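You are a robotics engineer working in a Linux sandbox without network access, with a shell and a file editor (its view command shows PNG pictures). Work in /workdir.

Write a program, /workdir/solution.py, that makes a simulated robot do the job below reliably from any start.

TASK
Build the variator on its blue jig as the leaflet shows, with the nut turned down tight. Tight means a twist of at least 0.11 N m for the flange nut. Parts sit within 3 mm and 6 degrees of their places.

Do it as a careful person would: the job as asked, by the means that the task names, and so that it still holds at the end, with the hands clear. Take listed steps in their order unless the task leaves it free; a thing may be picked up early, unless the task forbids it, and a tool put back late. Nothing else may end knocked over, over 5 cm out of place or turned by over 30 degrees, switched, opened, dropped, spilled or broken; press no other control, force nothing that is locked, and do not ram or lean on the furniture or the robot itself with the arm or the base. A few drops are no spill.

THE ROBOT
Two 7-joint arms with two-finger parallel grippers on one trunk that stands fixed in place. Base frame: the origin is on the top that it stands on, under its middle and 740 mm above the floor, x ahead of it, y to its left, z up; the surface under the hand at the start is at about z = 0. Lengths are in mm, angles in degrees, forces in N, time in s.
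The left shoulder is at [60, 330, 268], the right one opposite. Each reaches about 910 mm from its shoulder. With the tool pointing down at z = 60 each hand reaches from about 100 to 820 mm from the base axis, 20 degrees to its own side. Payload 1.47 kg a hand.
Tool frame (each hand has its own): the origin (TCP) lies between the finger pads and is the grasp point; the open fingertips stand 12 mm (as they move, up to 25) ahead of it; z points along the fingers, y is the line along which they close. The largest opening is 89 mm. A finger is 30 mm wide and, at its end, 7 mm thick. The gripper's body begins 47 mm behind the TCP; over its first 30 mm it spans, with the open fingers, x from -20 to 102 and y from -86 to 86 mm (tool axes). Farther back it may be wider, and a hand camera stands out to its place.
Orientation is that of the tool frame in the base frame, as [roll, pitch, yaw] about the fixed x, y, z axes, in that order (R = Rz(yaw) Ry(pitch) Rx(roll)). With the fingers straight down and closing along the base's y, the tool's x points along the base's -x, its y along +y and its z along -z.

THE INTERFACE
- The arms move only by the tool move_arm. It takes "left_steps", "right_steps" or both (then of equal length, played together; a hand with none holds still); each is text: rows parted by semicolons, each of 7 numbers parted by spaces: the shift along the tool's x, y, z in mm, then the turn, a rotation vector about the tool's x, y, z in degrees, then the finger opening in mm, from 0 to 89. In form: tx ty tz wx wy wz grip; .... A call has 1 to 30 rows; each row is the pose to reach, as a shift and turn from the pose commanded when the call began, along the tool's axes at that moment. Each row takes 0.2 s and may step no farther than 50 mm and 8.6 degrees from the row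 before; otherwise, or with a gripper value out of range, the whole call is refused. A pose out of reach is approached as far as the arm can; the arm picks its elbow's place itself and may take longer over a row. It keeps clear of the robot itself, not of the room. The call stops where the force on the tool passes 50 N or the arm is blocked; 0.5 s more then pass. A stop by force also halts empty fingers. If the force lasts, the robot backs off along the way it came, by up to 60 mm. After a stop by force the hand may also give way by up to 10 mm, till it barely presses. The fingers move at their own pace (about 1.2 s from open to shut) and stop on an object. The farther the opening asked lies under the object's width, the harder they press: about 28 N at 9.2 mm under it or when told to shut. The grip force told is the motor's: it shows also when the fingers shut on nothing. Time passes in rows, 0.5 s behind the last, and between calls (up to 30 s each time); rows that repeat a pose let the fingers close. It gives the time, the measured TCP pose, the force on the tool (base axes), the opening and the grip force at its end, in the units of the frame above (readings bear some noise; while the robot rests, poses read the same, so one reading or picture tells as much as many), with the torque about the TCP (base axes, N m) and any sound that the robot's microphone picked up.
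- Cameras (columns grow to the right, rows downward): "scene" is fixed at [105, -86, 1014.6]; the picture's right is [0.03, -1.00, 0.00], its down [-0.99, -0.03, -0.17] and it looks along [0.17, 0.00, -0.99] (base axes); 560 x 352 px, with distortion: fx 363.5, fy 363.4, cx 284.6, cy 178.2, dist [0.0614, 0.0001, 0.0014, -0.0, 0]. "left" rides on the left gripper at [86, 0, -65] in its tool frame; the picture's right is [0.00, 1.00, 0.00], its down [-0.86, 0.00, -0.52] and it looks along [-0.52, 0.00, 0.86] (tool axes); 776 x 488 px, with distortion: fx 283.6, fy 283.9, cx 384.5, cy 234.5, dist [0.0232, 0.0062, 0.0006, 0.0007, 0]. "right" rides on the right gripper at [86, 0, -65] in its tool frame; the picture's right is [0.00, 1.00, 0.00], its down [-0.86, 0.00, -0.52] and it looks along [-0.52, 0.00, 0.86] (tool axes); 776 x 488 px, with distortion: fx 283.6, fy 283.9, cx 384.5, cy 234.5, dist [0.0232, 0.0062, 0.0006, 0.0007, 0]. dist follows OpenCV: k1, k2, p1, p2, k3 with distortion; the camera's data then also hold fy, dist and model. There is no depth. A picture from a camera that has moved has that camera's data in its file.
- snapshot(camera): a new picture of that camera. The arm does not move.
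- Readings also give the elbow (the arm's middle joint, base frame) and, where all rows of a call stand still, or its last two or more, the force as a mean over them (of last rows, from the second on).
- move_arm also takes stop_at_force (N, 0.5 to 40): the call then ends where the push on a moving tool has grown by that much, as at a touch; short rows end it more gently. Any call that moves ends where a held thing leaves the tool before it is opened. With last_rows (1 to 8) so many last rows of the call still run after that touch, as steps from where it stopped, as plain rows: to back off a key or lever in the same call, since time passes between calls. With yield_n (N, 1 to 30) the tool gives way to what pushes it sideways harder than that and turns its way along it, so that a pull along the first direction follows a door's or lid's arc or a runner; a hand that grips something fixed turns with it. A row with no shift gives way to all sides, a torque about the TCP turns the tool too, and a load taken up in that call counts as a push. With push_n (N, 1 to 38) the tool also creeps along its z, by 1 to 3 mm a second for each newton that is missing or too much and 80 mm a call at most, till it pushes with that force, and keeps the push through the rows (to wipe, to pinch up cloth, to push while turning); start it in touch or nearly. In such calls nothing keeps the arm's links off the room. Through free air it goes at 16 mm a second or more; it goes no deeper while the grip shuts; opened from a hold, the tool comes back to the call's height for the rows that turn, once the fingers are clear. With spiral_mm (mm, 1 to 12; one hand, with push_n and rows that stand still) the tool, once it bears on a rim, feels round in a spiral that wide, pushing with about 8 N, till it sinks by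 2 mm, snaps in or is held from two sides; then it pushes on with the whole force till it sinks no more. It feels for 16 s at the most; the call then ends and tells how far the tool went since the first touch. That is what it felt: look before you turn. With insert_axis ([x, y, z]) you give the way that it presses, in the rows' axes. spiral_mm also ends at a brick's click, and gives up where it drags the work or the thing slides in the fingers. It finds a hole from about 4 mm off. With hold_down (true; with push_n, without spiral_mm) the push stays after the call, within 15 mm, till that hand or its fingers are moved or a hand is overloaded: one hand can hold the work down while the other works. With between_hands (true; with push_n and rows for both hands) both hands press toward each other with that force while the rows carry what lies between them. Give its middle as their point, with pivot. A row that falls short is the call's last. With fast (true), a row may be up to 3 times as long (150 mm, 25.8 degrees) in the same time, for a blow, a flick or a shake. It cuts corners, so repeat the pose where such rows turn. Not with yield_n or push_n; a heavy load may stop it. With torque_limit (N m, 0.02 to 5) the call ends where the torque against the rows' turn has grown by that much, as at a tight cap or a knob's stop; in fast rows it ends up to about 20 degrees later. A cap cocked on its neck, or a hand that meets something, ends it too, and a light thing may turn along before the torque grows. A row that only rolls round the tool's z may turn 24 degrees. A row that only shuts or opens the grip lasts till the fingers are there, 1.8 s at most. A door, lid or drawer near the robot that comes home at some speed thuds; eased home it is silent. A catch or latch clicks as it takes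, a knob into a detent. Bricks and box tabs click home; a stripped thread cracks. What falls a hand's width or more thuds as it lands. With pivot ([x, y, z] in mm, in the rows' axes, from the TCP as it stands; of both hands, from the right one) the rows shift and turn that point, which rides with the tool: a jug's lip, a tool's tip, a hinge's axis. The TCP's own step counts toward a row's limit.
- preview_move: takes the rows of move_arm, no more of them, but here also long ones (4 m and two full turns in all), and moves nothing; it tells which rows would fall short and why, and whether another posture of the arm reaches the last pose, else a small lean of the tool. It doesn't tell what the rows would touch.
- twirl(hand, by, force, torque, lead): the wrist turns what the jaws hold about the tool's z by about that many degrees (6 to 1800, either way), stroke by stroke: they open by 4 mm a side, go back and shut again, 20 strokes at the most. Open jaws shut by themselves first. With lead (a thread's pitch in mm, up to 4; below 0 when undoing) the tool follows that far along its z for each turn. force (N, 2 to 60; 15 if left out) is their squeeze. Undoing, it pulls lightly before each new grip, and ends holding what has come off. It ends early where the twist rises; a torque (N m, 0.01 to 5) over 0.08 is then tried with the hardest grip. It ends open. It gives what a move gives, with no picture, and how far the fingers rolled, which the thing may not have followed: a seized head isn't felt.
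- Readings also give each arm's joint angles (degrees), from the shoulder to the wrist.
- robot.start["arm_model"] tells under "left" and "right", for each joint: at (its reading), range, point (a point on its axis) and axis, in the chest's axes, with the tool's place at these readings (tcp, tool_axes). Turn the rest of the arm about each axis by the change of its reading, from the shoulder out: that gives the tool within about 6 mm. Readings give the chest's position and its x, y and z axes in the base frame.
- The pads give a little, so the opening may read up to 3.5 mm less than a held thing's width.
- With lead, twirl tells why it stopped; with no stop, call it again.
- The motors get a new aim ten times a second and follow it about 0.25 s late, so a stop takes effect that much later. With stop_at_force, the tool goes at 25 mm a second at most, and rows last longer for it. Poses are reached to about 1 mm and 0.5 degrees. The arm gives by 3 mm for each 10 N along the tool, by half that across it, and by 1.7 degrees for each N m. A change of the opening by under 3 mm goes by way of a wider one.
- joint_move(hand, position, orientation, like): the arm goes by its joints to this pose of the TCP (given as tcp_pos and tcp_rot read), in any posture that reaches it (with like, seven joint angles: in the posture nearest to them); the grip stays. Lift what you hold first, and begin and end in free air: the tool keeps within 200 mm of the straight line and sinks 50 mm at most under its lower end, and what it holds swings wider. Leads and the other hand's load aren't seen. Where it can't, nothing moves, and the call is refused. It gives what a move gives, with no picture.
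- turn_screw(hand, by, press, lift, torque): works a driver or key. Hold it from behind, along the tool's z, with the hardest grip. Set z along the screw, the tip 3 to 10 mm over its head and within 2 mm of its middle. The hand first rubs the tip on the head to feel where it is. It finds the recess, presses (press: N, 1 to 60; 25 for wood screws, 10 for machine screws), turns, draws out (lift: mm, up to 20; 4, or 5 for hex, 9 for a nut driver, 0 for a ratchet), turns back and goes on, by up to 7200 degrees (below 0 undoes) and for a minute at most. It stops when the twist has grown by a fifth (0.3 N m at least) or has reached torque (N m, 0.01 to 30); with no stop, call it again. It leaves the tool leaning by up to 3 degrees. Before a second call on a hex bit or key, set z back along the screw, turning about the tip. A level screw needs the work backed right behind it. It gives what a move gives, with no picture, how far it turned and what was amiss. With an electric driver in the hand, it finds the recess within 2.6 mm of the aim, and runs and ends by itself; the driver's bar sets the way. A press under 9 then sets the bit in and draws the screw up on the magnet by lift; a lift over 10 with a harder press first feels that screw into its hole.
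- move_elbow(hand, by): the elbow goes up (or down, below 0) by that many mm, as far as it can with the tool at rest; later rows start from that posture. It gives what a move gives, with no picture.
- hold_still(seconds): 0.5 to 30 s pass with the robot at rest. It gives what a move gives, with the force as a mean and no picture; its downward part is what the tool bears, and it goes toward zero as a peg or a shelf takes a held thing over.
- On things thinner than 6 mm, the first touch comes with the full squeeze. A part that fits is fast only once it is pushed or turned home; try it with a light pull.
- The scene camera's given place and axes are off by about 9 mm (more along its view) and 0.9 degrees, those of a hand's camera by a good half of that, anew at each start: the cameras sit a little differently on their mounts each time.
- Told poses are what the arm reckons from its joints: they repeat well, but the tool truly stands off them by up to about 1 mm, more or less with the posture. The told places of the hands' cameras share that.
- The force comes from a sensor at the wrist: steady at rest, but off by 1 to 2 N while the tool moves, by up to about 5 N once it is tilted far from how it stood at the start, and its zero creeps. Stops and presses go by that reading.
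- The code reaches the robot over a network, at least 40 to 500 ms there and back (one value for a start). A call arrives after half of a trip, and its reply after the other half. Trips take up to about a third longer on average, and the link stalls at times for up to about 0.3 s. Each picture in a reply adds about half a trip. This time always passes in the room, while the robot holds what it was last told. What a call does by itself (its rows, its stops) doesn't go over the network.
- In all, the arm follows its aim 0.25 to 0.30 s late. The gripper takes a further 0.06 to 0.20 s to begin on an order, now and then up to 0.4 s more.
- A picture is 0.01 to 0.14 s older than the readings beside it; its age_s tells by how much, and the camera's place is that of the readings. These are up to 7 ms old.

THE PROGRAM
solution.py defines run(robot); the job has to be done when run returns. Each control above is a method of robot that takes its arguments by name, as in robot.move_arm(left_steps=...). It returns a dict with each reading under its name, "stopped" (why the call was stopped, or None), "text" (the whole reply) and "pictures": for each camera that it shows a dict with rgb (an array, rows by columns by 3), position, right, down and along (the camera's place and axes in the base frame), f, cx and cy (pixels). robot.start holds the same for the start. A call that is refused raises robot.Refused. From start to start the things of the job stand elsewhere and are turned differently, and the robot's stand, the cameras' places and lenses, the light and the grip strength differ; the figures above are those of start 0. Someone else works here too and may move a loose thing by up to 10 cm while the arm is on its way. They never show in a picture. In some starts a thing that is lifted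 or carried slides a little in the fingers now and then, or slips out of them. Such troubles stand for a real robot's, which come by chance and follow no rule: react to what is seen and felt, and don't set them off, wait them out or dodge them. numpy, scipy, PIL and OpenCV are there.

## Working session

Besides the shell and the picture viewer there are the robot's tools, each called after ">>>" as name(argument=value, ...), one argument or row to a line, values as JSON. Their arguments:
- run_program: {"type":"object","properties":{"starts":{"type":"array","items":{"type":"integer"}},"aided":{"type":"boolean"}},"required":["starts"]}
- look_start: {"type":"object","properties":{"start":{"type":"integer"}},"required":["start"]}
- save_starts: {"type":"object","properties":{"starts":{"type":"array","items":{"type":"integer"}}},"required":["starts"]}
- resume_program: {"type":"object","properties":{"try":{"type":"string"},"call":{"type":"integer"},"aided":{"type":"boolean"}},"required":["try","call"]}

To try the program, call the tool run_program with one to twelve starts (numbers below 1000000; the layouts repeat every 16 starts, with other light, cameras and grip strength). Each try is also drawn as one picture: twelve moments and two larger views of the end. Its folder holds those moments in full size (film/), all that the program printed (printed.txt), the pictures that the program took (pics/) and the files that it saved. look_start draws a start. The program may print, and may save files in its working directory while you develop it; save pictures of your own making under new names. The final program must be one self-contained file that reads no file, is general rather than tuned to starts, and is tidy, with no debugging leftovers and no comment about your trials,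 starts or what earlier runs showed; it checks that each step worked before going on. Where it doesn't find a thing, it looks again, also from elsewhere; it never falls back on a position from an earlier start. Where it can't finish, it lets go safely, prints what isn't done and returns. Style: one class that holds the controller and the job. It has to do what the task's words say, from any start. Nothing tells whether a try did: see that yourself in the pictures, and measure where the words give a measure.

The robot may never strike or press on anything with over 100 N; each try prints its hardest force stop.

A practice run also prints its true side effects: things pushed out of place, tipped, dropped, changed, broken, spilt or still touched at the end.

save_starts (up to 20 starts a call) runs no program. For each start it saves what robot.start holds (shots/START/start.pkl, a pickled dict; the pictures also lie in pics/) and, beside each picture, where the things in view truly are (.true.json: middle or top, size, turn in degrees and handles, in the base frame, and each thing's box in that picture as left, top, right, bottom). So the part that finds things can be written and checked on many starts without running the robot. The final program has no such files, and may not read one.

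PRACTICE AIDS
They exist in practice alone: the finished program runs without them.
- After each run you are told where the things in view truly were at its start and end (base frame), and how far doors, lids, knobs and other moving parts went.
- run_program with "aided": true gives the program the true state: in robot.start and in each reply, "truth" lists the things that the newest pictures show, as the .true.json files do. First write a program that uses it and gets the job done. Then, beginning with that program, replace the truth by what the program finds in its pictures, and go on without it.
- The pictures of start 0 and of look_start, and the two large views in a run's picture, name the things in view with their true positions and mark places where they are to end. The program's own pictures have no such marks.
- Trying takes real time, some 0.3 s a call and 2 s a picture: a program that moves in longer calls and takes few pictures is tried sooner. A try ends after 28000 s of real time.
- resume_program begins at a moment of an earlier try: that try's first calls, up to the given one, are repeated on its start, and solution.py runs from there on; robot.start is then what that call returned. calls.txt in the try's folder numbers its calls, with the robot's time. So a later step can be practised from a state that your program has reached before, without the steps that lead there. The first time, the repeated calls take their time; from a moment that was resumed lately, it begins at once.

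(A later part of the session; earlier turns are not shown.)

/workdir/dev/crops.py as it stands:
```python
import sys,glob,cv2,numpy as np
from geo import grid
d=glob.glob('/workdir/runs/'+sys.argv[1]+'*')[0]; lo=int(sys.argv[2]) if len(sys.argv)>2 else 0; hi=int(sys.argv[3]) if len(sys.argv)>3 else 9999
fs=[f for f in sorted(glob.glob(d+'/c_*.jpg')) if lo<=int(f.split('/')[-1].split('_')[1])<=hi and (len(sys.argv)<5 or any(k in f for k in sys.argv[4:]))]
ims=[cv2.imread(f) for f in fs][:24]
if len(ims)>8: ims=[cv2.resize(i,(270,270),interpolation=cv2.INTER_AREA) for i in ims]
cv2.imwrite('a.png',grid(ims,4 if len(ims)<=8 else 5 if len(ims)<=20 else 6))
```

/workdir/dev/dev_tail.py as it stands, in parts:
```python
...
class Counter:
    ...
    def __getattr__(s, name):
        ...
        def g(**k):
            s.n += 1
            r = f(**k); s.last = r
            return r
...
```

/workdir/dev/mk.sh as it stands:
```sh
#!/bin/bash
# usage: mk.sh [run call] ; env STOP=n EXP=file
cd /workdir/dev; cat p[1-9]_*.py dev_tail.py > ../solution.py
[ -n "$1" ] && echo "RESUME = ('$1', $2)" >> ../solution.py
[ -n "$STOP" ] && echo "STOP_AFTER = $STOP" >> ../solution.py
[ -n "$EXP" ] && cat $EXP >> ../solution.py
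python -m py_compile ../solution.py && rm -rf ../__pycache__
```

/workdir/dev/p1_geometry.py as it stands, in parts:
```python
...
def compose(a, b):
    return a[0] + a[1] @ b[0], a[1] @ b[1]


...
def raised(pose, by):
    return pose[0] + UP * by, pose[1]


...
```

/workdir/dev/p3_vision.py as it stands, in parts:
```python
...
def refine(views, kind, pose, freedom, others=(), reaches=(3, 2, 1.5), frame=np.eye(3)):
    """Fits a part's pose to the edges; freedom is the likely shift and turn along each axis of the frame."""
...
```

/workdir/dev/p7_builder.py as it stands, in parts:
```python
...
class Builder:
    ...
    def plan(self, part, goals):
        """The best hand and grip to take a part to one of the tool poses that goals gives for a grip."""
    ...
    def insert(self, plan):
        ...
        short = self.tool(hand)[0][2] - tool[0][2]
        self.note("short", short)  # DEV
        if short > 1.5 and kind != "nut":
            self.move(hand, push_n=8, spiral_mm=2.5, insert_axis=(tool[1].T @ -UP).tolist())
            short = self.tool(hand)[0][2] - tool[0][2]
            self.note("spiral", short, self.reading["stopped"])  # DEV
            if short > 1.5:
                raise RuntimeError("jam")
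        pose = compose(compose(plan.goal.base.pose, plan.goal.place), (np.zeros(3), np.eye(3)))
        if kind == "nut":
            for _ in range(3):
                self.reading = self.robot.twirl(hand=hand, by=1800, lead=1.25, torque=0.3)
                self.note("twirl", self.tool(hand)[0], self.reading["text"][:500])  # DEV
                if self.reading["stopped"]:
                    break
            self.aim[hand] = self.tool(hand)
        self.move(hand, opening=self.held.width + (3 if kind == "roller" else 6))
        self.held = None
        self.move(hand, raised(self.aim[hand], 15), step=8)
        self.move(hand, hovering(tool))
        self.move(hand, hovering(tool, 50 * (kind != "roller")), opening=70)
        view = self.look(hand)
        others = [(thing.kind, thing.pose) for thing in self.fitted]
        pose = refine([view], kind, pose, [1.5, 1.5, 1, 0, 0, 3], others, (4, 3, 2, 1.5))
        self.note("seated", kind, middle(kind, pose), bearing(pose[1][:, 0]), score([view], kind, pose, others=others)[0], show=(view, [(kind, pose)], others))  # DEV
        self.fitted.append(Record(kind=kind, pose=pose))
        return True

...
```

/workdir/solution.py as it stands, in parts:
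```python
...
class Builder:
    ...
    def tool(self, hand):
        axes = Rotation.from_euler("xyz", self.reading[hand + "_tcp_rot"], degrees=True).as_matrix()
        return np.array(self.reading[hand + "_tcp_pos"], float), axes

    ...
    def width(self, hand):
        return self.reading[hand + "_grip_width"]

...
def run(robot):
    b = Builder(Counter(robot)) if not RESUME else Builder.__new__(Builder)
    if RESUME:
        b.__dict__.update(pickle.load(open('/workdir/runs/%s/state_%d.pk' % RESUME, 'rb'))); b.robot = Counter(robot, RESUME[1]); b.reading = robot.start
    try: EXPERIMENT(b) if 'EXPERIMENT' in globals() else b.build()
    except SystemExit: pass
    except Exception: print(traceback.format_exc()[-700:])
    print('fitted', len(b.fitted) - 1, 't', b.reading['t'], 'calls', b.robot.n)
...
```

```bash
cd /workdir/dev; grep -v ' jm ' ../runs/010_start0/log.txt | cut -c1-150 | sed -n '10,$p'; python crops.py 010
```

```text
80 182s mv right [321.60 7.74 40.41] [-0.50 -0.34 0.79] [0.80 -0.40 1.00] 34.00 None
81 184s mv right [321.60 7.74 136.43] [-0.40 0.16 0.27] [0.60 0.00 -1.80] 34.00 None
83 186s hold [-0.12 -1.04 -0.02] [-0.18 0.24 -0.26] 0.75
83 186s base jig [300.40 -143.89 -0.54] [-0.19 0.13 0.18] 0.14 0.83
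84 188s mv right [300.33 -145.07 136.41] [0.37 -0.03 -0.11] [-0.10 0.10 -2.00] 34.00 None
85 192s mv right [300.33 -145.07 61.37] [0.27 0.57 1.83] [0.10 -0.40 2.20] 34.00 None
85 192s short 0.33
86 194s mv right [300.33 -145.07 61.37] [-0.03 0.27 1.83] [0.30 0.20 -0.10] 40.50 None
87 195s mv right [300.33 -145.07 76.37] [-0.43 -0.23 0.23] [0.30 0.20 -0.20] 40.50 None
88 196s mv right [300.33 -145.07 120.54] [-0.43 0.37 0.86] [0.10 0.40 0.10] 40.50 None
89 197s mv right [252.02 -157.99 120.54] [-0.72 -0.21 0.66] [0.20 0.10 0.00] 70.50 None
90 197s seated pulley [300.92 -144.58 37.87] 60.10 0.82
90 197s checkpoint 3
90 197s PLAN roller left 11.91 [237.08 -12.03 39.16] 67.46 150.10
91 203s mv left [330.00 400.00 330.00] [0.10 0.20 -0.50] [-0.10 -0.20 0.20] 22.80 None
94 208s sight roller [235.78 -14.70 9.00] 68.07 0.82
95 210s mv left [236.79 -12.19 124.45] [0.01 -0.01 0.05] [-0.50 0.20 0.30] 22.40 None
96 212s mv left [236.79 -12.19 75.44] [0.11 -0.31 -0.14] [-0.20 -0.50 0.20] 22.40 None
97 212s sight roller [235.69 -14.85 9.74] 67.85 0.81
98 214s mv left [236.70 -12.34 60.44] [-0.10 -0.06 0.16] [-0.40 -0.20 0.50] 22.40 None
99 216s mv left [236.70 -12.34 39.91] [-0.20 0.04 0.19] [0.00 -0.10 0.00] 22.80 None
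100 217s mv left [236.70 -12.34 39.91] [-0.00 0.14 0.09] [0.10 0.20 0.10] 14.10 None
101 220s mv left [236.70 -12.34 134.25] [-0.00 0.54 0.55] [-0.40 -0.70 -0.10] 14.10 None
103 224s hold [0.56 0.53 -0.10] [-0.02 -0.00 0.39] 0.49
103 224s base pulley [300.75 -146.37 22.71] [-0.17 -1.80 1.34] 60.25 0.75
104 225s mv left [321.61 -157.62 133.92] [-0.41 0.02 0.08] [-0.30 -0.60 0.20] 14.10 None
105 229s mv left [321.61 -157.62 72.95] [-0.61 -0.28 0.35] [-0.30 -0.90 0.00] 14.10 None
105 229s short 0.35
106 230s mv left [321.61 -157.62 72.95] [-0.61 -0.08 0.25] [-0.70 -0.50 0.30] 16.70 None
107 232s mv left [321.61 -157.62 87.95] [-0.31 -0.08 -0.65] [-0.20 -0.60 0.30] 17.30 None
108 233s mv left [321.61 -157.62 124.45] [-0.31 0.82 0.05] [-0.40 -0.80 0.40] 16.70 None
109 235s mv left [321.61 -157.62 124.45] [-0.61 0.12 -0.15] [-0.10 -0.80 0.20] 69.50 None
110 235s seated roller [325.12 -160.04 44.09] -29.48 0.79
110 235s checkpoint 4
110 235s PLAN roller left 9.18 [204.70 -76.61 38.84] 123.40 90.25
111 240s mv left [321.61 -157.62 124.45] [-0.61 0.12 -0.15] [0.20 -0.90 0.30] 22.80 None
113 242s sight roller [201.50 -74.36 9.00] 121.87 0.83
114 244s mv left [204.25 -78.78 122.72] [0.85 -0.32 -0.42] [-0.60 -0.70 0.50] 22.80 None
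115 247s mv left [204.25 -78.78 73.71] [-0.05 0.08 -0.61] [-0.40 0.00 0.50] 22.80 None
116 247s sight roller [201.54 -74.38 9.06] 122.55 0.82
117 248s mv left [204.33 -78.76 58.71] [-0.03 0.56 0.09] [-0.50 -0.20 0.20] 22.80 None
118 250s mv left [204.33 -78.76 38.89] [0.07 0.46 0.11] [0.10 -0.10 0.50] 22.80 None
119 252s mv left [204.33 -78.76 38.89] [-0.03 0.26 0.31] [-0.10 -0.30 0.80] 14.10 None
120 254s mv left [204.33 -78.76 134.10] [0.17 -0.04 0.30] [-0.10 -0.50 0.50] 14.10 None
122 256s hold [-0.23 0.27 -0.00] [-0.00 -0.00 0.87] 0.44
122 256s base pulley [299.95 -146.79 22.64] [-0.80 -0.41 -0.07] 59.49 0.67
123 258s mv left [300.17 -171.09 134.49] [0.13 -0.71 -0.29] [-0.40 -0.30 0.10] 14.10 None
124 261s mv left [300.17 -171.09 73.44] [-0.17 0.19 0.46] [-0.20 -0.70 0.60] 14.10 None
124 261s short 0.46
125 263s mv left [300.17 -171.09 73.44] [-0.17 0.29 0.26] [-0.20 -0.50 0.70] 16.70 None
126 264s mv left [300.17 -171.09 88.44] [0.53 0.49 0.16] [-0.10 -0.50 0.40] 17.30 None
127 266s mv left [300.17 -171.09 124.45] [-0.17 0.69 -0.45] [0.10 -0.60 0.00] 16.70 None
128 268s mv left [300.17 -171.09 124.45] [-0.07 0.19 -0.05] [0.10 -0.60 0.10] 69.90 None
129 268s seated roller [299.30 -173.37 43.83] -89.98 0.74
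129 268s checkpoint 5
```

View /workdir/dev/a.png

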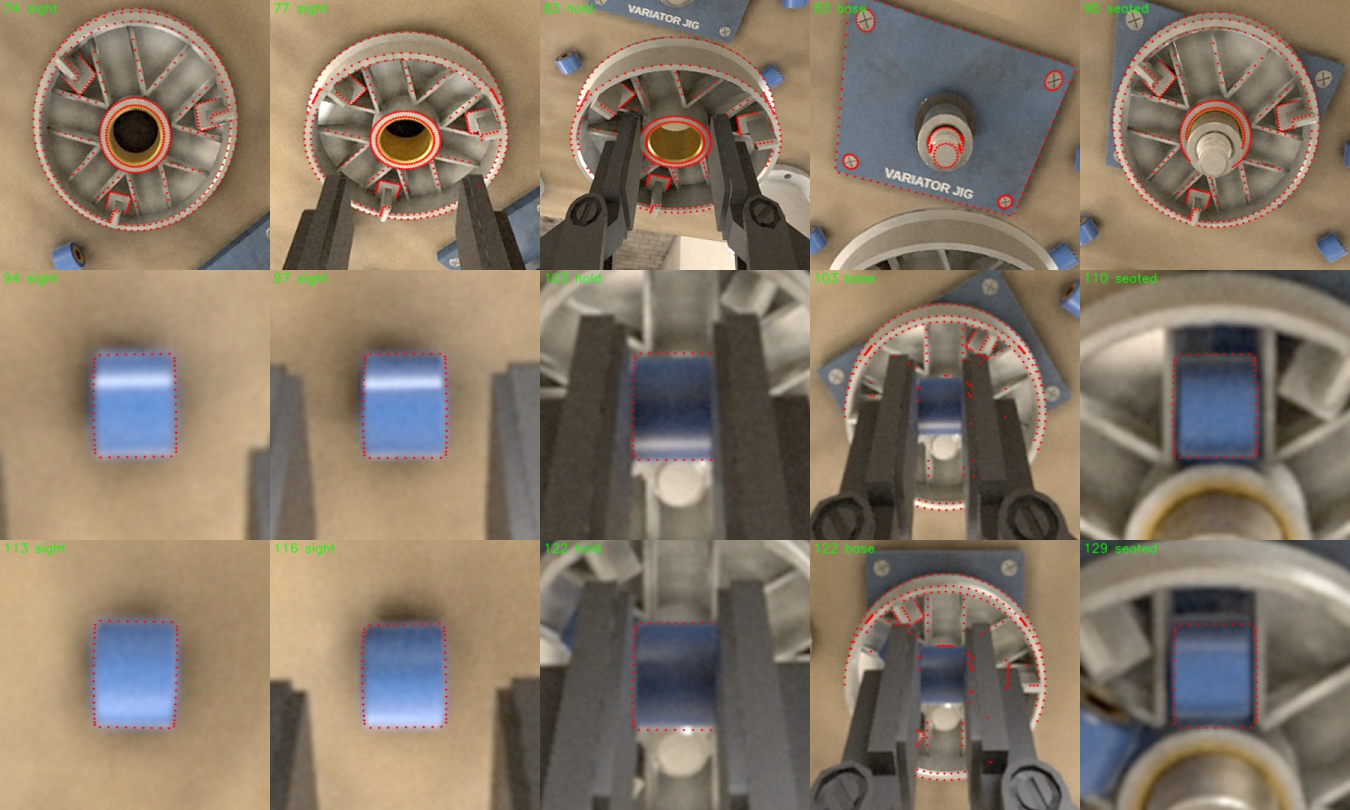

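```bash
cd /workdir/dev; python - <<'E'
s=open('p7_builder.py').read()
s=s.replace("""        pose = compose(compose(plan.goal.base.pose, plan.goal.place), (np.zeros(3), np.eye(3)))
""","""        pose = raised(compose(plan.goal.base.pose, plan.goal.place), -5.3 * (kind == "roller"))
""")
s=s.replace("""pose = refine([view], kind, pose, [1.5, 1.5, 1, 0, 0, 3], others, (4, 3, 2, 1.5))""","""pose = refine([view], kind, pose, [1.5, 1.5, 0 if kind == "roller" else 1, 0, 0, 3], others, (4, 3, 2, 1.5))""")
open('p7_builder.py','w').write(s)
E
./mk.sh 010_start0 129; tail -2 ../runs/010_start0/calls.txt
```

```text
128 267.7 s move_arm
129 268.0 s snapshot
```

>>> resume_program(
  try="010_start0",
  call=129,
  aided=true,
)

```text
start 0: the program ran to its end; ended at 787 s after 204 calls; force stops 0; side effects: none; picture: runs/011_start0/film.png
truly, at the start (base frame, mm): spacer ring middle [501.0, -219.0, 3.0], turned -85.0 degrees; pulley bush middle [158.0, -43.0, 20.0], turned 163.0 degrees; pulley half middle [321.0, 7.0, 17.0], turned 178.0 degrees; ramp plate middle [396.0, 153.0, 11.0], turned 160.0 degrees; roller weight middle [235.0, -252.0, 9.0], turned 58.0 degrees; roller weight middle [236.0, -14.0, 9.0], turned 68.0 degrees; roller weight middle [202.0, -73.0, 9.0], turned -58.0 degrees; roller weight middle [469.0, -47.0, 9.0], turned -96.0 degrees; roller weight middle [450.0, -108.0, 9.0], turned -166.0 degrees; roller weight middle [305.0, -236.0, 9.0], turned -65.0 degrees; slide guide middle [360.0, -447.0, 9.0], turned -143.0 degrees; slide guide middle [423.0, -216.0, 9.0], turned 149.0 degrees; thick washer middle [393.0, -153.0, 2.0], turned 68.0 degrees; flange nut middle [424.0, 25.0, 7.0], turned -86.0 degrees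; variator leaflet middle [640.0, -179.0, 133.0], turned -91.0 degrees; grooved batten middle [340.0, -380.0, 7.0], turned -90.0 degrees
truly, at the end (base frame, mm): pulley half middle [301.0, -145.0, 38.0], turned 148.0 degrees; ramp plate middle [300.0, -145.0, 54.0], turned 148.0 degrees; slide guide middle [263.0, -143.0, 49.0], turned 179.0 degrees; slide guide middle [321.0, -114.0, 49.0], turned 58.0 degrees; slide guide middle [318.0, -178.0, 49.0], turned -62.0 degrees; thick washer middle [300.0, -145.0, 67.0], turned 69.0 degrees; flange nut middle [300.0, -145.0, 75.0], turned -123.0 degrees; reed valve middle [420.0, 375.0, 31.0], turned -90.0 degrees; head washer middle [350.0, 374.0, 15.0], turned -90.0 degrees; head washer middle [310.0, 374.0, 15.0], turned -90.0 degrees; sleeve nut middle [350.0, 328.0, 18.0], turned -39.0 degrees; sleeve nut middle [310.0, 328.0, 18.0], turned -56.0 degrees; head washer middle [270.0, 374.0, 15.0], turned -90.0 degrees; short spark plug middle [420.0, 295.0, 45.0], turned -90.0 degrees; sleeve nut middle [270.0, 328.0, 18.0], turned -73.0 degrees; head washer middle [230.0, 374.0, 15.0], turned -90.0 degrees
229 441s REFUSED left [82 13 0 119 -0 48 146] it found no way there; nothing moved
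230 441s REFUSED left [63 14 20 119 -7 48 151] it found no way there; nothing moved
231 441s REFUSED left [101 14 -20 119 7 48 141] it found no way there; nothing moved
232 441s REFUSED left [44 17 40 119 -15 49 156] it found no way there; nothing moved
232 441s NO WAY left [128.07 -165.93 120.50] 4
fitted 15 t 786.5 calls 333
```

```bash
cd /workdir/dev; grep -v ' jm ' ../runs/011_start0/log.txt | grep -v 'mv.*None$' | cut -c1-250; sed -n '/^31[89]/,$p' ../runs/011_start0/log.txt | cut -c1-800 | tail -14; python crops.py 011 205 999
```

```text
129 268s checkpoint 5
129 268s PLAN roller left 14.69 [469.66 -45.12 39.16] 86.78 -150.51
132 274s sight roller [469.20 -47.54 9.00] 84.68 0.79
135 279s sight roller [469.14 -48.09 10.26] 85.14 0.80
142 292s hold [0.73 -0.07 -0.19] [-0.04 0.00 -0.10] 0.62
142 292s base pulley [301.04 -146.21 22.64] [1.09 0.57 -0.00] 60.77 0.67
144 297s short -0.01
149 303s seated roller [324.05 -132.76 37.64] 27.27 0.69
149 303s checkpoint 6
149 303s PLAN roller right 16.65 [455.61 -105.57 38.84] -166.11 -29.23
153 313s sight roller [451.31 -106.99 9.00] 13.60 0.82
156 318s sight roller [451.26 -107.10 8.60] 13.29 0.80
162 330s hold [-0.79 0.15 0.03] [-0.02 0.01 0.05] 0.57
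162 330s base pulley [300.41 -144.38 22.19] [-0.64 1.84 -0.45] 60.41 0.63
164 335s short 0.02
169 341s seated roller [276.34 -130.93 37.19] 150.46 0.77
169 341s checkpoint 7
169 341s PLAN roller right 16.83 [306.93 -237.11 39.16] -65.76 -89.59
172 347s sight roller [305.64 -234.81 9.00] 113.42 0.85
175 352s sight roller [305.63 -234.49 10.34] 113.80 0.85
181 361s hold [0.89 -0.02 0.01] [0.05 0.01 0.03] 0.51
181 361s base pulley [300.67 -144.11 22.07] [0.26 0.26 -0.12] 60.85 0.65
183 366s short 0.04
188 372s seated roller [301.10 -116.49 37.07] 88.27 0.52
188 372s checkpoint 8
188 372s PLAN roller left 20.92 [236.80 -249.81 39.16] 66.28 30.85
192 381s sight roller [235.04 -252.77 9.00] 57.90 0.81
195 386s sight roller [234.73 -253.07 9.65] 57.51 0.81
201 394s hold [0.52 0.51 0.02] [0.09 0.02 -0.12] 0.52
201 394s base pulley [300.26 -145.76 22.53] [-0.41 -1.65 0.46] 58.10 0.70
203 400s short 0.13
208 406s seated roller [276.88 -157.54 37.53] -152.68 0.72
208 406s checkpoint 9
208 406s PLAN ramp left 3.03 [396.63 153.05 35.10] 174.76 163.10
211 412s sight ramp [396.90 153.01 10.50] 69.79 0.81
214 417s sight ramp [397.05 153.11 10.41] 69.84 0.81
220 427s hold [0.32 0.92 0.54] [-0.07 -0.38 0.21] 0.70
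220 427s base pulley [300.85 -145.94 22.02] [0.59 -0.19 -0.51] 57.57 0.79
222 433s short -0.75
227 438s seated ramp [300.90 -145.58 54.61] 57.44 0.79
227 438s checkpoint 10
227 438s PLAN guide left 6.82 [154.59 -112.11 36.94] -116.23 117.57
229 441s REFUSED left [82 13 0 119 -0 48 146] it found no way there; nothing moved
230 441s REFUSED left [63 14 20 119 -7 48 151] it found no way there; nothing moved
231 441s REFUSED left [101 14 -20 119 7 48 141] it found no way there; nothing moved
232 441s REFUSED left [44 17 40 119 -15 49 156] it found no way there; nothing moved
232 441s NO WAY left [128.07 -165.93 120.50] 4
234 445s sight guide [154.36 -113.58 9.00] 62.60 0.66
237 450s sight guide [154.44 -113.77 8.37] 64.02 0.67
243 460s hold [0.19 0.42 0.08] [0.50 -0.04 -1.18] 0.65
243 460s base pulley [300.60 -145.81 22.19] [-0.25 0.14 0.17] 56.57 0.85
245 466s short -0.69
250 471s seated guide [317.47 -180.00 48.40] -62.48 0.52
250 471s checkpoint 11
250 471s PLAN guide right 9.87 [423.15 -214.82 36.94] -31.22 -123.43
254 482s sight guide [423.83 -215.26 9.00] 148.86 0.54
257 487s sight guide [423.83 -215.19 8.43] 149.56 0.66
263 497s hold [0.79 -0.07 0.17] [-0.47 0.76 0.86] 0.68
263 497s base pulley [301.27 -144.40 21.73] [0.67 1.40 -0.45] 56.53 0.87
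265 502s mv right [322.02 -113.79 84.10] [0.28 0.29 -0.00] [-0.20 -0.10 1.30] 12.00 stopped in row 2 (right hand): the force on the tool changed by as much as was asked; the commanded pose now lies on the row's line, as far along as the tool got
265 502s short 6.82
266 508s mv right [322.02 -113.79 84.10] [-0.92 1.69 -7.90] [0.20 -0.60 0.70] 12.00 stopped in row 1 (right hand): it sank and bears again, or is held from two sides; the commanded pose is now the measured one
266 508s spiral -1.08 stopped in row 1 (right hand): it sank and bears again, or is held from two sides; the commanded pose is now the measured one
271 513s seated guide [321.65 -113.13 48.38] 55.82 0.27
271 513s checkpoint 12
271 513s PLAN guide right 16.15 [361.29 -445.73 36.94] 38.16 -3.47
274 520s sight guide [360.95 -445.50 9.00] -142.55 0.67
277 524s sight guide [361.31 -445.91 8.68] -141.50 0.65
283 538s hold [-1.11 0.96 0.01] [0.25 -0.45 0.55] 0.32
283 538s base pulley [300.65 -143.78 21.36] [-0.62 0.63 -0.38] 58.78 0.81
285 543s mv right [262.33 -144.00 78.20] [0.67 0.20 -0.00] [0.80 0.10 1.10] 12.30 stopped in row 2 (right hand): the force on the tool changed by as much as was asked; the commanded pose now lies on the row's line, as far along as the tool got
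285 543s short 1.70
286 561s spiral 0.00 None
291 567s seated guide [263.87 -142.47 48.06] 177.87 0.55
291 567s checkpoint 13
291 567s PLAN washer right 3.91 [393.58 -152.67 26.12] -150.00 -152.56
294 574s sight washer [393.26 -152.07 2.25] -8.00 0.94
297 579s sight washer [393.18 -152.17 1.33] 0.00 0.90
303 588s hold [-1.13 -0.31 0.53] [-0.12 -1.56 -0.04] 0.69
303 588s base ramp [301.12 -143.93 43.64] [0.23 1.65 -0.47] 57.93 0.81
305 592s short -0.40
310 598s seated washer [301.28 -143.68 66.27] -2.07 0.87
310 598s checkpoint 14
310 598s PLAN nut right 4.48 [424.00 25.04 28.99] -144.20 -152.07
313 602s sight nut [424.74 26.13 6.50] 34.90 0.81
316 608s sight nut [424.83 26.00 6.57] 33.94 0.79
322 617s hold [0.52 -0.20 -0.02] [-0.12 1.47 0.86] 0.67
322 617s base ramp [300.96 -143.97 43.56] [-0.17 -0.03 -0.08] 57.93 0.83
324 621s mv right [300.64 -144.38 105.80] [0.46 0.18 -0.00] [0.10 -0.10 -0.10] 18.80 stopped in row 1 (right hand): the force on the tool changed by as much as was asked; the commanded pose now lies on the row's line, as far along as the tool got
324 621s short 1.41
325 684s twirl [300.50 -144.90 100.80] t: 683.8 | left_tcp_pos: [330.5, 400.0, 329.5] | left_tcp_rot: [179.8, -0.1, -0.2] | left_wrist_force: [0.0, -0.8, 0.4] | left_mean force: [-0.07, -0.75, 0.19] | left_ft_torque: [0.11, -0.01, -0.01] | left_grip_
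326 744s twirl [300.70 -145.00 98.10] t: 743.8 | left_tcp_pos: [330.5, 400.0, 329.6] | left_tcp_rot: [179.8, -0.1, -0.2] | left_wrist_force: [0.1, -0.3, 0.3] | left_mean force: [0.1, -0.39, 0.41] | left_ft_torque: [0.03, 0.01, 0.0] | left_grip_width:
327 777s twirl [300.80 -144.90 96.70] t: 776.9 | left_tcp_pos: [330.5, 400.0, 329.6] | left_tcp_rot: [179.8, -0.1, -0.2] | left_wrist_force: [0.1, -0.2, 0.0] | left_mean force: [0.07, -0.13, 0.0] | left_ft_torque: [0.01, 0.0, -0.01] | left_grip_width
332 783s seated nut [302.04 -143.74 83.44] 28.29 0.25
332 783s checkpoint 15
322 617s base ramp [300.96 -143.97 43.56] [-0.17 -0.03 -0.08] 57.93 0.83
323 619s mv right [300.64 -144.38 123.83] [0.66 -0.22 -0.73] [0.00 -0.20 -0.70] 18.80 None
324 621s mv right [300.64 -144.38 105.80] [0.46 0.18 -0.00] [0.10 -0.10 -0.10] 18.80 stopped in row 1 (right hand): the force on the tool changed by as much as was asked; the commanded pose now lies on the row's line, as far along as the tool got
324 621s short 1.41
325 684s twirl [300.50 -144.90 100.80] t: 683.8 | left_tcp_pos: [330.5, 400.0, 329.5] | left_tcp_rot: [179.8, -0.1, -0.2] | left_wrist_force: [0.0, -0.8, 0.4] | left_mean force: [-0.07, -0.75, 0.19] | left_ft_torque: [0.11, -0.01, -0.01] | left_grip_width: 69.9 | left_finger_force: 0.1 | left_joint angles: [-13.8, -39.3, -0.6, 134.1, -0.2, 85.1, -14.4] | left_elbow: [-81.0, 296.1, 527.9] | right_tcp_pos: [300.5, -144.9, 100.8] | right_tcp_rot: [179.1, -1.5, -161.0] | right_wrist_force: [0.1, 0.2, -0.6] | right_mean force: [0.13, 0.11, -0.66] | right_ft_torque: 
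326 744s twirl [300.70 -145.00 98.10] t: 743.8 | left_tcp_pos: [330.5, 400.0, 329.6] | left_tcp_rot: [179.8, -0.1, -0.2] | left_wrist_force: [0.1, -0.3, 0.3] | left_mean force: [0.1, -0.39, 0.41] | left_ft_torque: [0.03, 0.01, 0.0] | left_grip_width: 69.9 | left_finger_force: 0.0 | left_joint angles: [-13.8, -39.3, -0.6, 134.1, -0.2, 85.1, -14.4] | left_elbow: [-81.0, 296.1, 527.9] | right_tcp_pos: [300.7, -145.0, 98.1] | right_tcp_rot: [178.6, -1.2, -161.3] | right_wrist_force: [0.4, 0.0, -0.3] | right_mean force: [0.3, 0.05, -0.33] | right_ft_torque: [-0.01,
327 777s twirl [300.80 -144.90 96.70] t: 776.9 | left_tcp_pos: [330.5, 400.0, 329.6] | left_tcp_rot: [179.8, -0.1, -0.2] | left_wrist_force: [0.1, -0.2, 0.0] | left_mean force: [0.07, -0.13, 0.0] | left_ft_torque: [0.01, 0.0, -0.01] | left_grip_width: 69.9 | left_finger_force: 0.1 | left_joint angles: [-13.8, -39.3, -0.6, 134.1, -0.2, 85.1, -14.4] | left_elbow: [-81.0, 296.1, 527.9] | right_tcp_pos: [300.8, -144.9, 96.7] | right_tcp_rot: [-179.5, 1.7, -2.4] | right_wrist_force: [0.5, 0.1, -0.4] | right_mean force: [0.42, 0.16, -0.54] | right_ft_torque: [-0.03,
328 778s mv right [300.80 -144.90 96.70] [0.00 -0.10 -0.10] [0.30 0.10 -0.50] 24.30 None
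329 779s mv right [300.80 -144.90 111.70] [-0.20 -0.40 0.00] [0.10 0.10 -0.40] 24.30 None
330 781s mv right [300.64 -144.38 120.88] [-0.24 -0.22 -0.08] [0.20 -0.10 -0.40] 24.30 None
331 783s mv right [256.89 -168.58 120.88] [-0.29 -0.62 -0.68] [0.40 0.00 -0.60] 69.50 None
332 783s seated nut [302.04 -143.74 83.44] 28.29 0.25
332 783s checkpoint 15
333 786s jm right [-2 -26 0 117 0 89 -2] [-2 -26 -0 116 0 89 -2] None
```

View /workdir/dev/a.png

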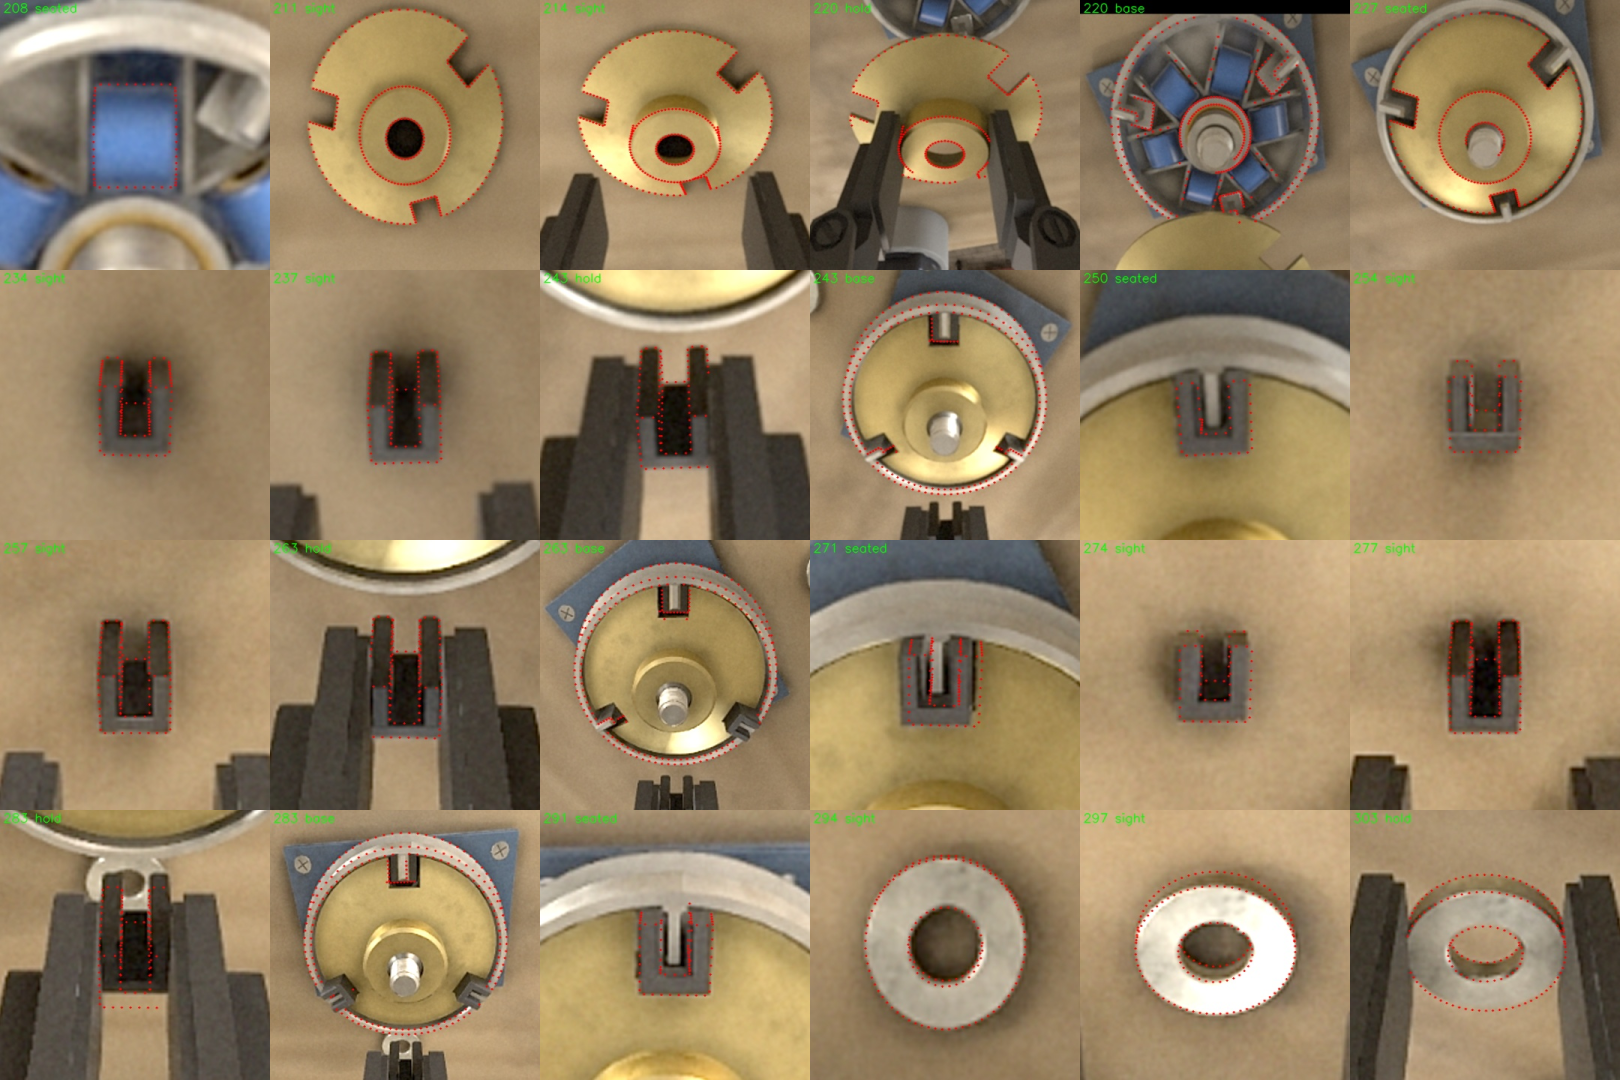

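```bash
cd /workdir/dev; cat > x1.py <<'E'
def EXPERIMENT(b):
    hand='right'
    def tail(r): return ' | '.join(l for l in r['text'].split('\n') if not l.startswith(('left_','right_','chest')))
    for i in range(4):
        r=b.reading=b.robot.twirl(hand=hand,by=1800,lead=1.25,torque=0.3)
        print(b.tool(hand)[0],r['right_tcp_rot'],b.width(hand),r['stopped'],[k for k in r if not k.startswith(('left_','right_'))],tail(r))
        print([ (t['centre'],t['yaw'],t['foot_top_z']) for t in b.robot.snapshot(camera=hand)['truth'] if 'flange' in t['name']])
E
EXP=x1.py ./mk.sh 011_start0 310; sed -i "s/b.robot = Counter(robot, RESUME\[1\])/b.robot = Counter(robot, 324)/" ../solution.py; sed -n '322,330p' ../runs/011_start0/calls.txt | cut -c1-80; tail -2 ../runs/011_start0/calls.txt
```

```text
322 743.8 s twirl
323 776.9 s twirl
324 778.1 s move_arm
325 779.4 s move_arm
326 781.2 s move_arm
327 783.0 s move_arm
328 783.3 s snapshot
329 786.5 s joint_move
328 783.3 s snapshot
329 786.5 s joint_move
```

```bash
cd /workdir/dev; python - <<'E'
s=open('dev_tail.py').read()
s=s.replace("""            s.n += 1
            r = f(**k); s.last = r""","""            r = f(**k); s.last = r; s.n += 1""")
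open('dev_tail.py','w').write(s)
E
EXP=x1.py ./mk.sh 011_start0 310; sed -n '320,321p' ../runs/011_start0/calls.txt | cut -c1-80
```

```text
320 621.1 s move_arm
321 683.8 s twirl
```

>>> resume_program(
  try="011_start0",
  call=320,
  aided=true,
)

```text
start 0: the program ran to its end; ended at 809 s after 8 calls; force stops 0; side effects: none; picture: runs/012_start0/film.png
truly, at the start (base frame, mm): spacer ring middle [501.0, -219.0, 3.0], turned -85.0 degrees; pulley bush middle [158.0, -43.0, 20.0], turned 163.0 degrees; pulley half middle [321.0, 7.0, 17.0], turned 178.0 degrees; ramp plate middle [396.0, 153.0, 11.0], turned 160.0 degrees; roller weight middle [235.0, -252.0, 9.0], turned 58.0 degrees; roller weight middle [236.0, -14.0, 9.0], turned 68.0 degrees; roller weight middle [202.0, -73.0, 9.0], turned -58.0 degrees; roller weight middle [469.0, -47.0, 9.0], turned -96.0 degrees; roller weight middle [450.0, -108.0, 9.0], turned -166.0 degrees; roller weight middle [305.0, -236.0, 9.0], turned -65.0 degrees; slide guide middle [360.0, -447.0, 9.0], turned -143.0 degrees; slide guide middle [423.0, -216.0, 9.0], turned 149.0 degrees; thick washer middle [393.0, -153.0, 2.0], turned 68.0 degrees; flange nut middle [424.0, 25.0, 7.0], turned -86.0 degrees; variator leaflet middle [640.0, -179.0, 133.0], turned -91.0 degrees; grooved batten middle [340.0, -380.0, 7.0], turned -90.0 degrees
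truly, at the end (base frame, mm): pulley bush middle [301.0, -145.0, 42.0], turned -122.0 degrees; pulley half middle [301.0, -145.0, 38.0], turned 137.0 degrees; ramp plate middle [300.0, -145.0, 54.0], turned 137.0 degrees; roller weight middle [276.0, -153.0, 37.0], turned 17.0 degrees; roller weight middle [320.0, -163.0, 37.0], turned 137.0 degrees; roller weight middle [295.0, -171.0, 37.0], turned -102.0 degrees; roller weight middle [326.0, -138.0, 37.0], turned 16.0 degrees; roller weight middle [281.0, -127.0, 37.0], turned -42.0 degrees; roller weight middle [307.0, -120.0, 37.0], turned -103.0 degrees; slide guide middle [269.0, -142.0, 58.0], turned 178.0 degrees; slide guide middle [326.0, -117.0, 49.0], turned 47.0 degrees; slide guide middle [312.0, -181.0, 49.0], turned -73.0 degrees; thick washer middle [300.0, -144.0, 67.0], turned 67.0 degrees; flange nut middle [300.0, -145.0, 75.0], turned -124.0 degrees; grooved batten middle [340.0, -380.0, 7.0], turned -90.0 degrees; reed valve middle [420.0, 375.0, 31.0], turned -90.0 degrees
[ 300.6 -144.7  100.9] [-180.0, -1.6, -161.2] 29.3 None ['stopped', 'text', 't', 'chest position', 'chest axes', 'fingers rolled', 'strokes', 'truth', 'pictures'] t: 700.7 | fingers rolled: 1090.0 | strokes: 7
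[([300.0, -145.0, 79.0], -101.0, [73.0, 86.0])]
[ 300.6 -144.7   97.4] [179.8, -1.5, -161.2] 29.3 None ['stopped', 'text', 't', 'chest position', 'chest axes', 'fingers rolled', 'strokes', 'truth', 'pictures'] t: 762.6 | fingers rolled: 900.0 | strokes: 6
[([300.0, -145.0, 76.0], 79.0, [70.0, 83.0])]
[ 301.1 -144.7   96.6] [179.6, 1.4, -1.9] 29.3 the twist at the wrist rose to the torque asked for ['stopped', 'text', 't', 'chest position', 'chest axes', 'fingers rolled', 'strokes', 'truth', 'pictures'] t: 796.1 | fingers rolled: 183.0 | strokes: 4 | stopped: the twist at the wrist rose to the torque asked for
[([300.0, -145.0, 75.0], -123.0, [69.0, 82.0])]
[ 301.5 -144.8   96.4] [179.8, 1.4, -4.6] 29.3 the twist at the wrist rose to the torque asked for ['stopped', 'text', 't', 'chest position', 'chest axes', 'fingers rolled', 'strokes', 'truth', 'pictures'] t: 808.5 | fingers rolled: 1.0 | strokes: 2 | stopped: the twist at the wrist rose to the torque asked for
[([300.0, -145.0, 75.0], -124.0, [69.0, 82.0])]
fitted 14 t 808.5 calls 318
```

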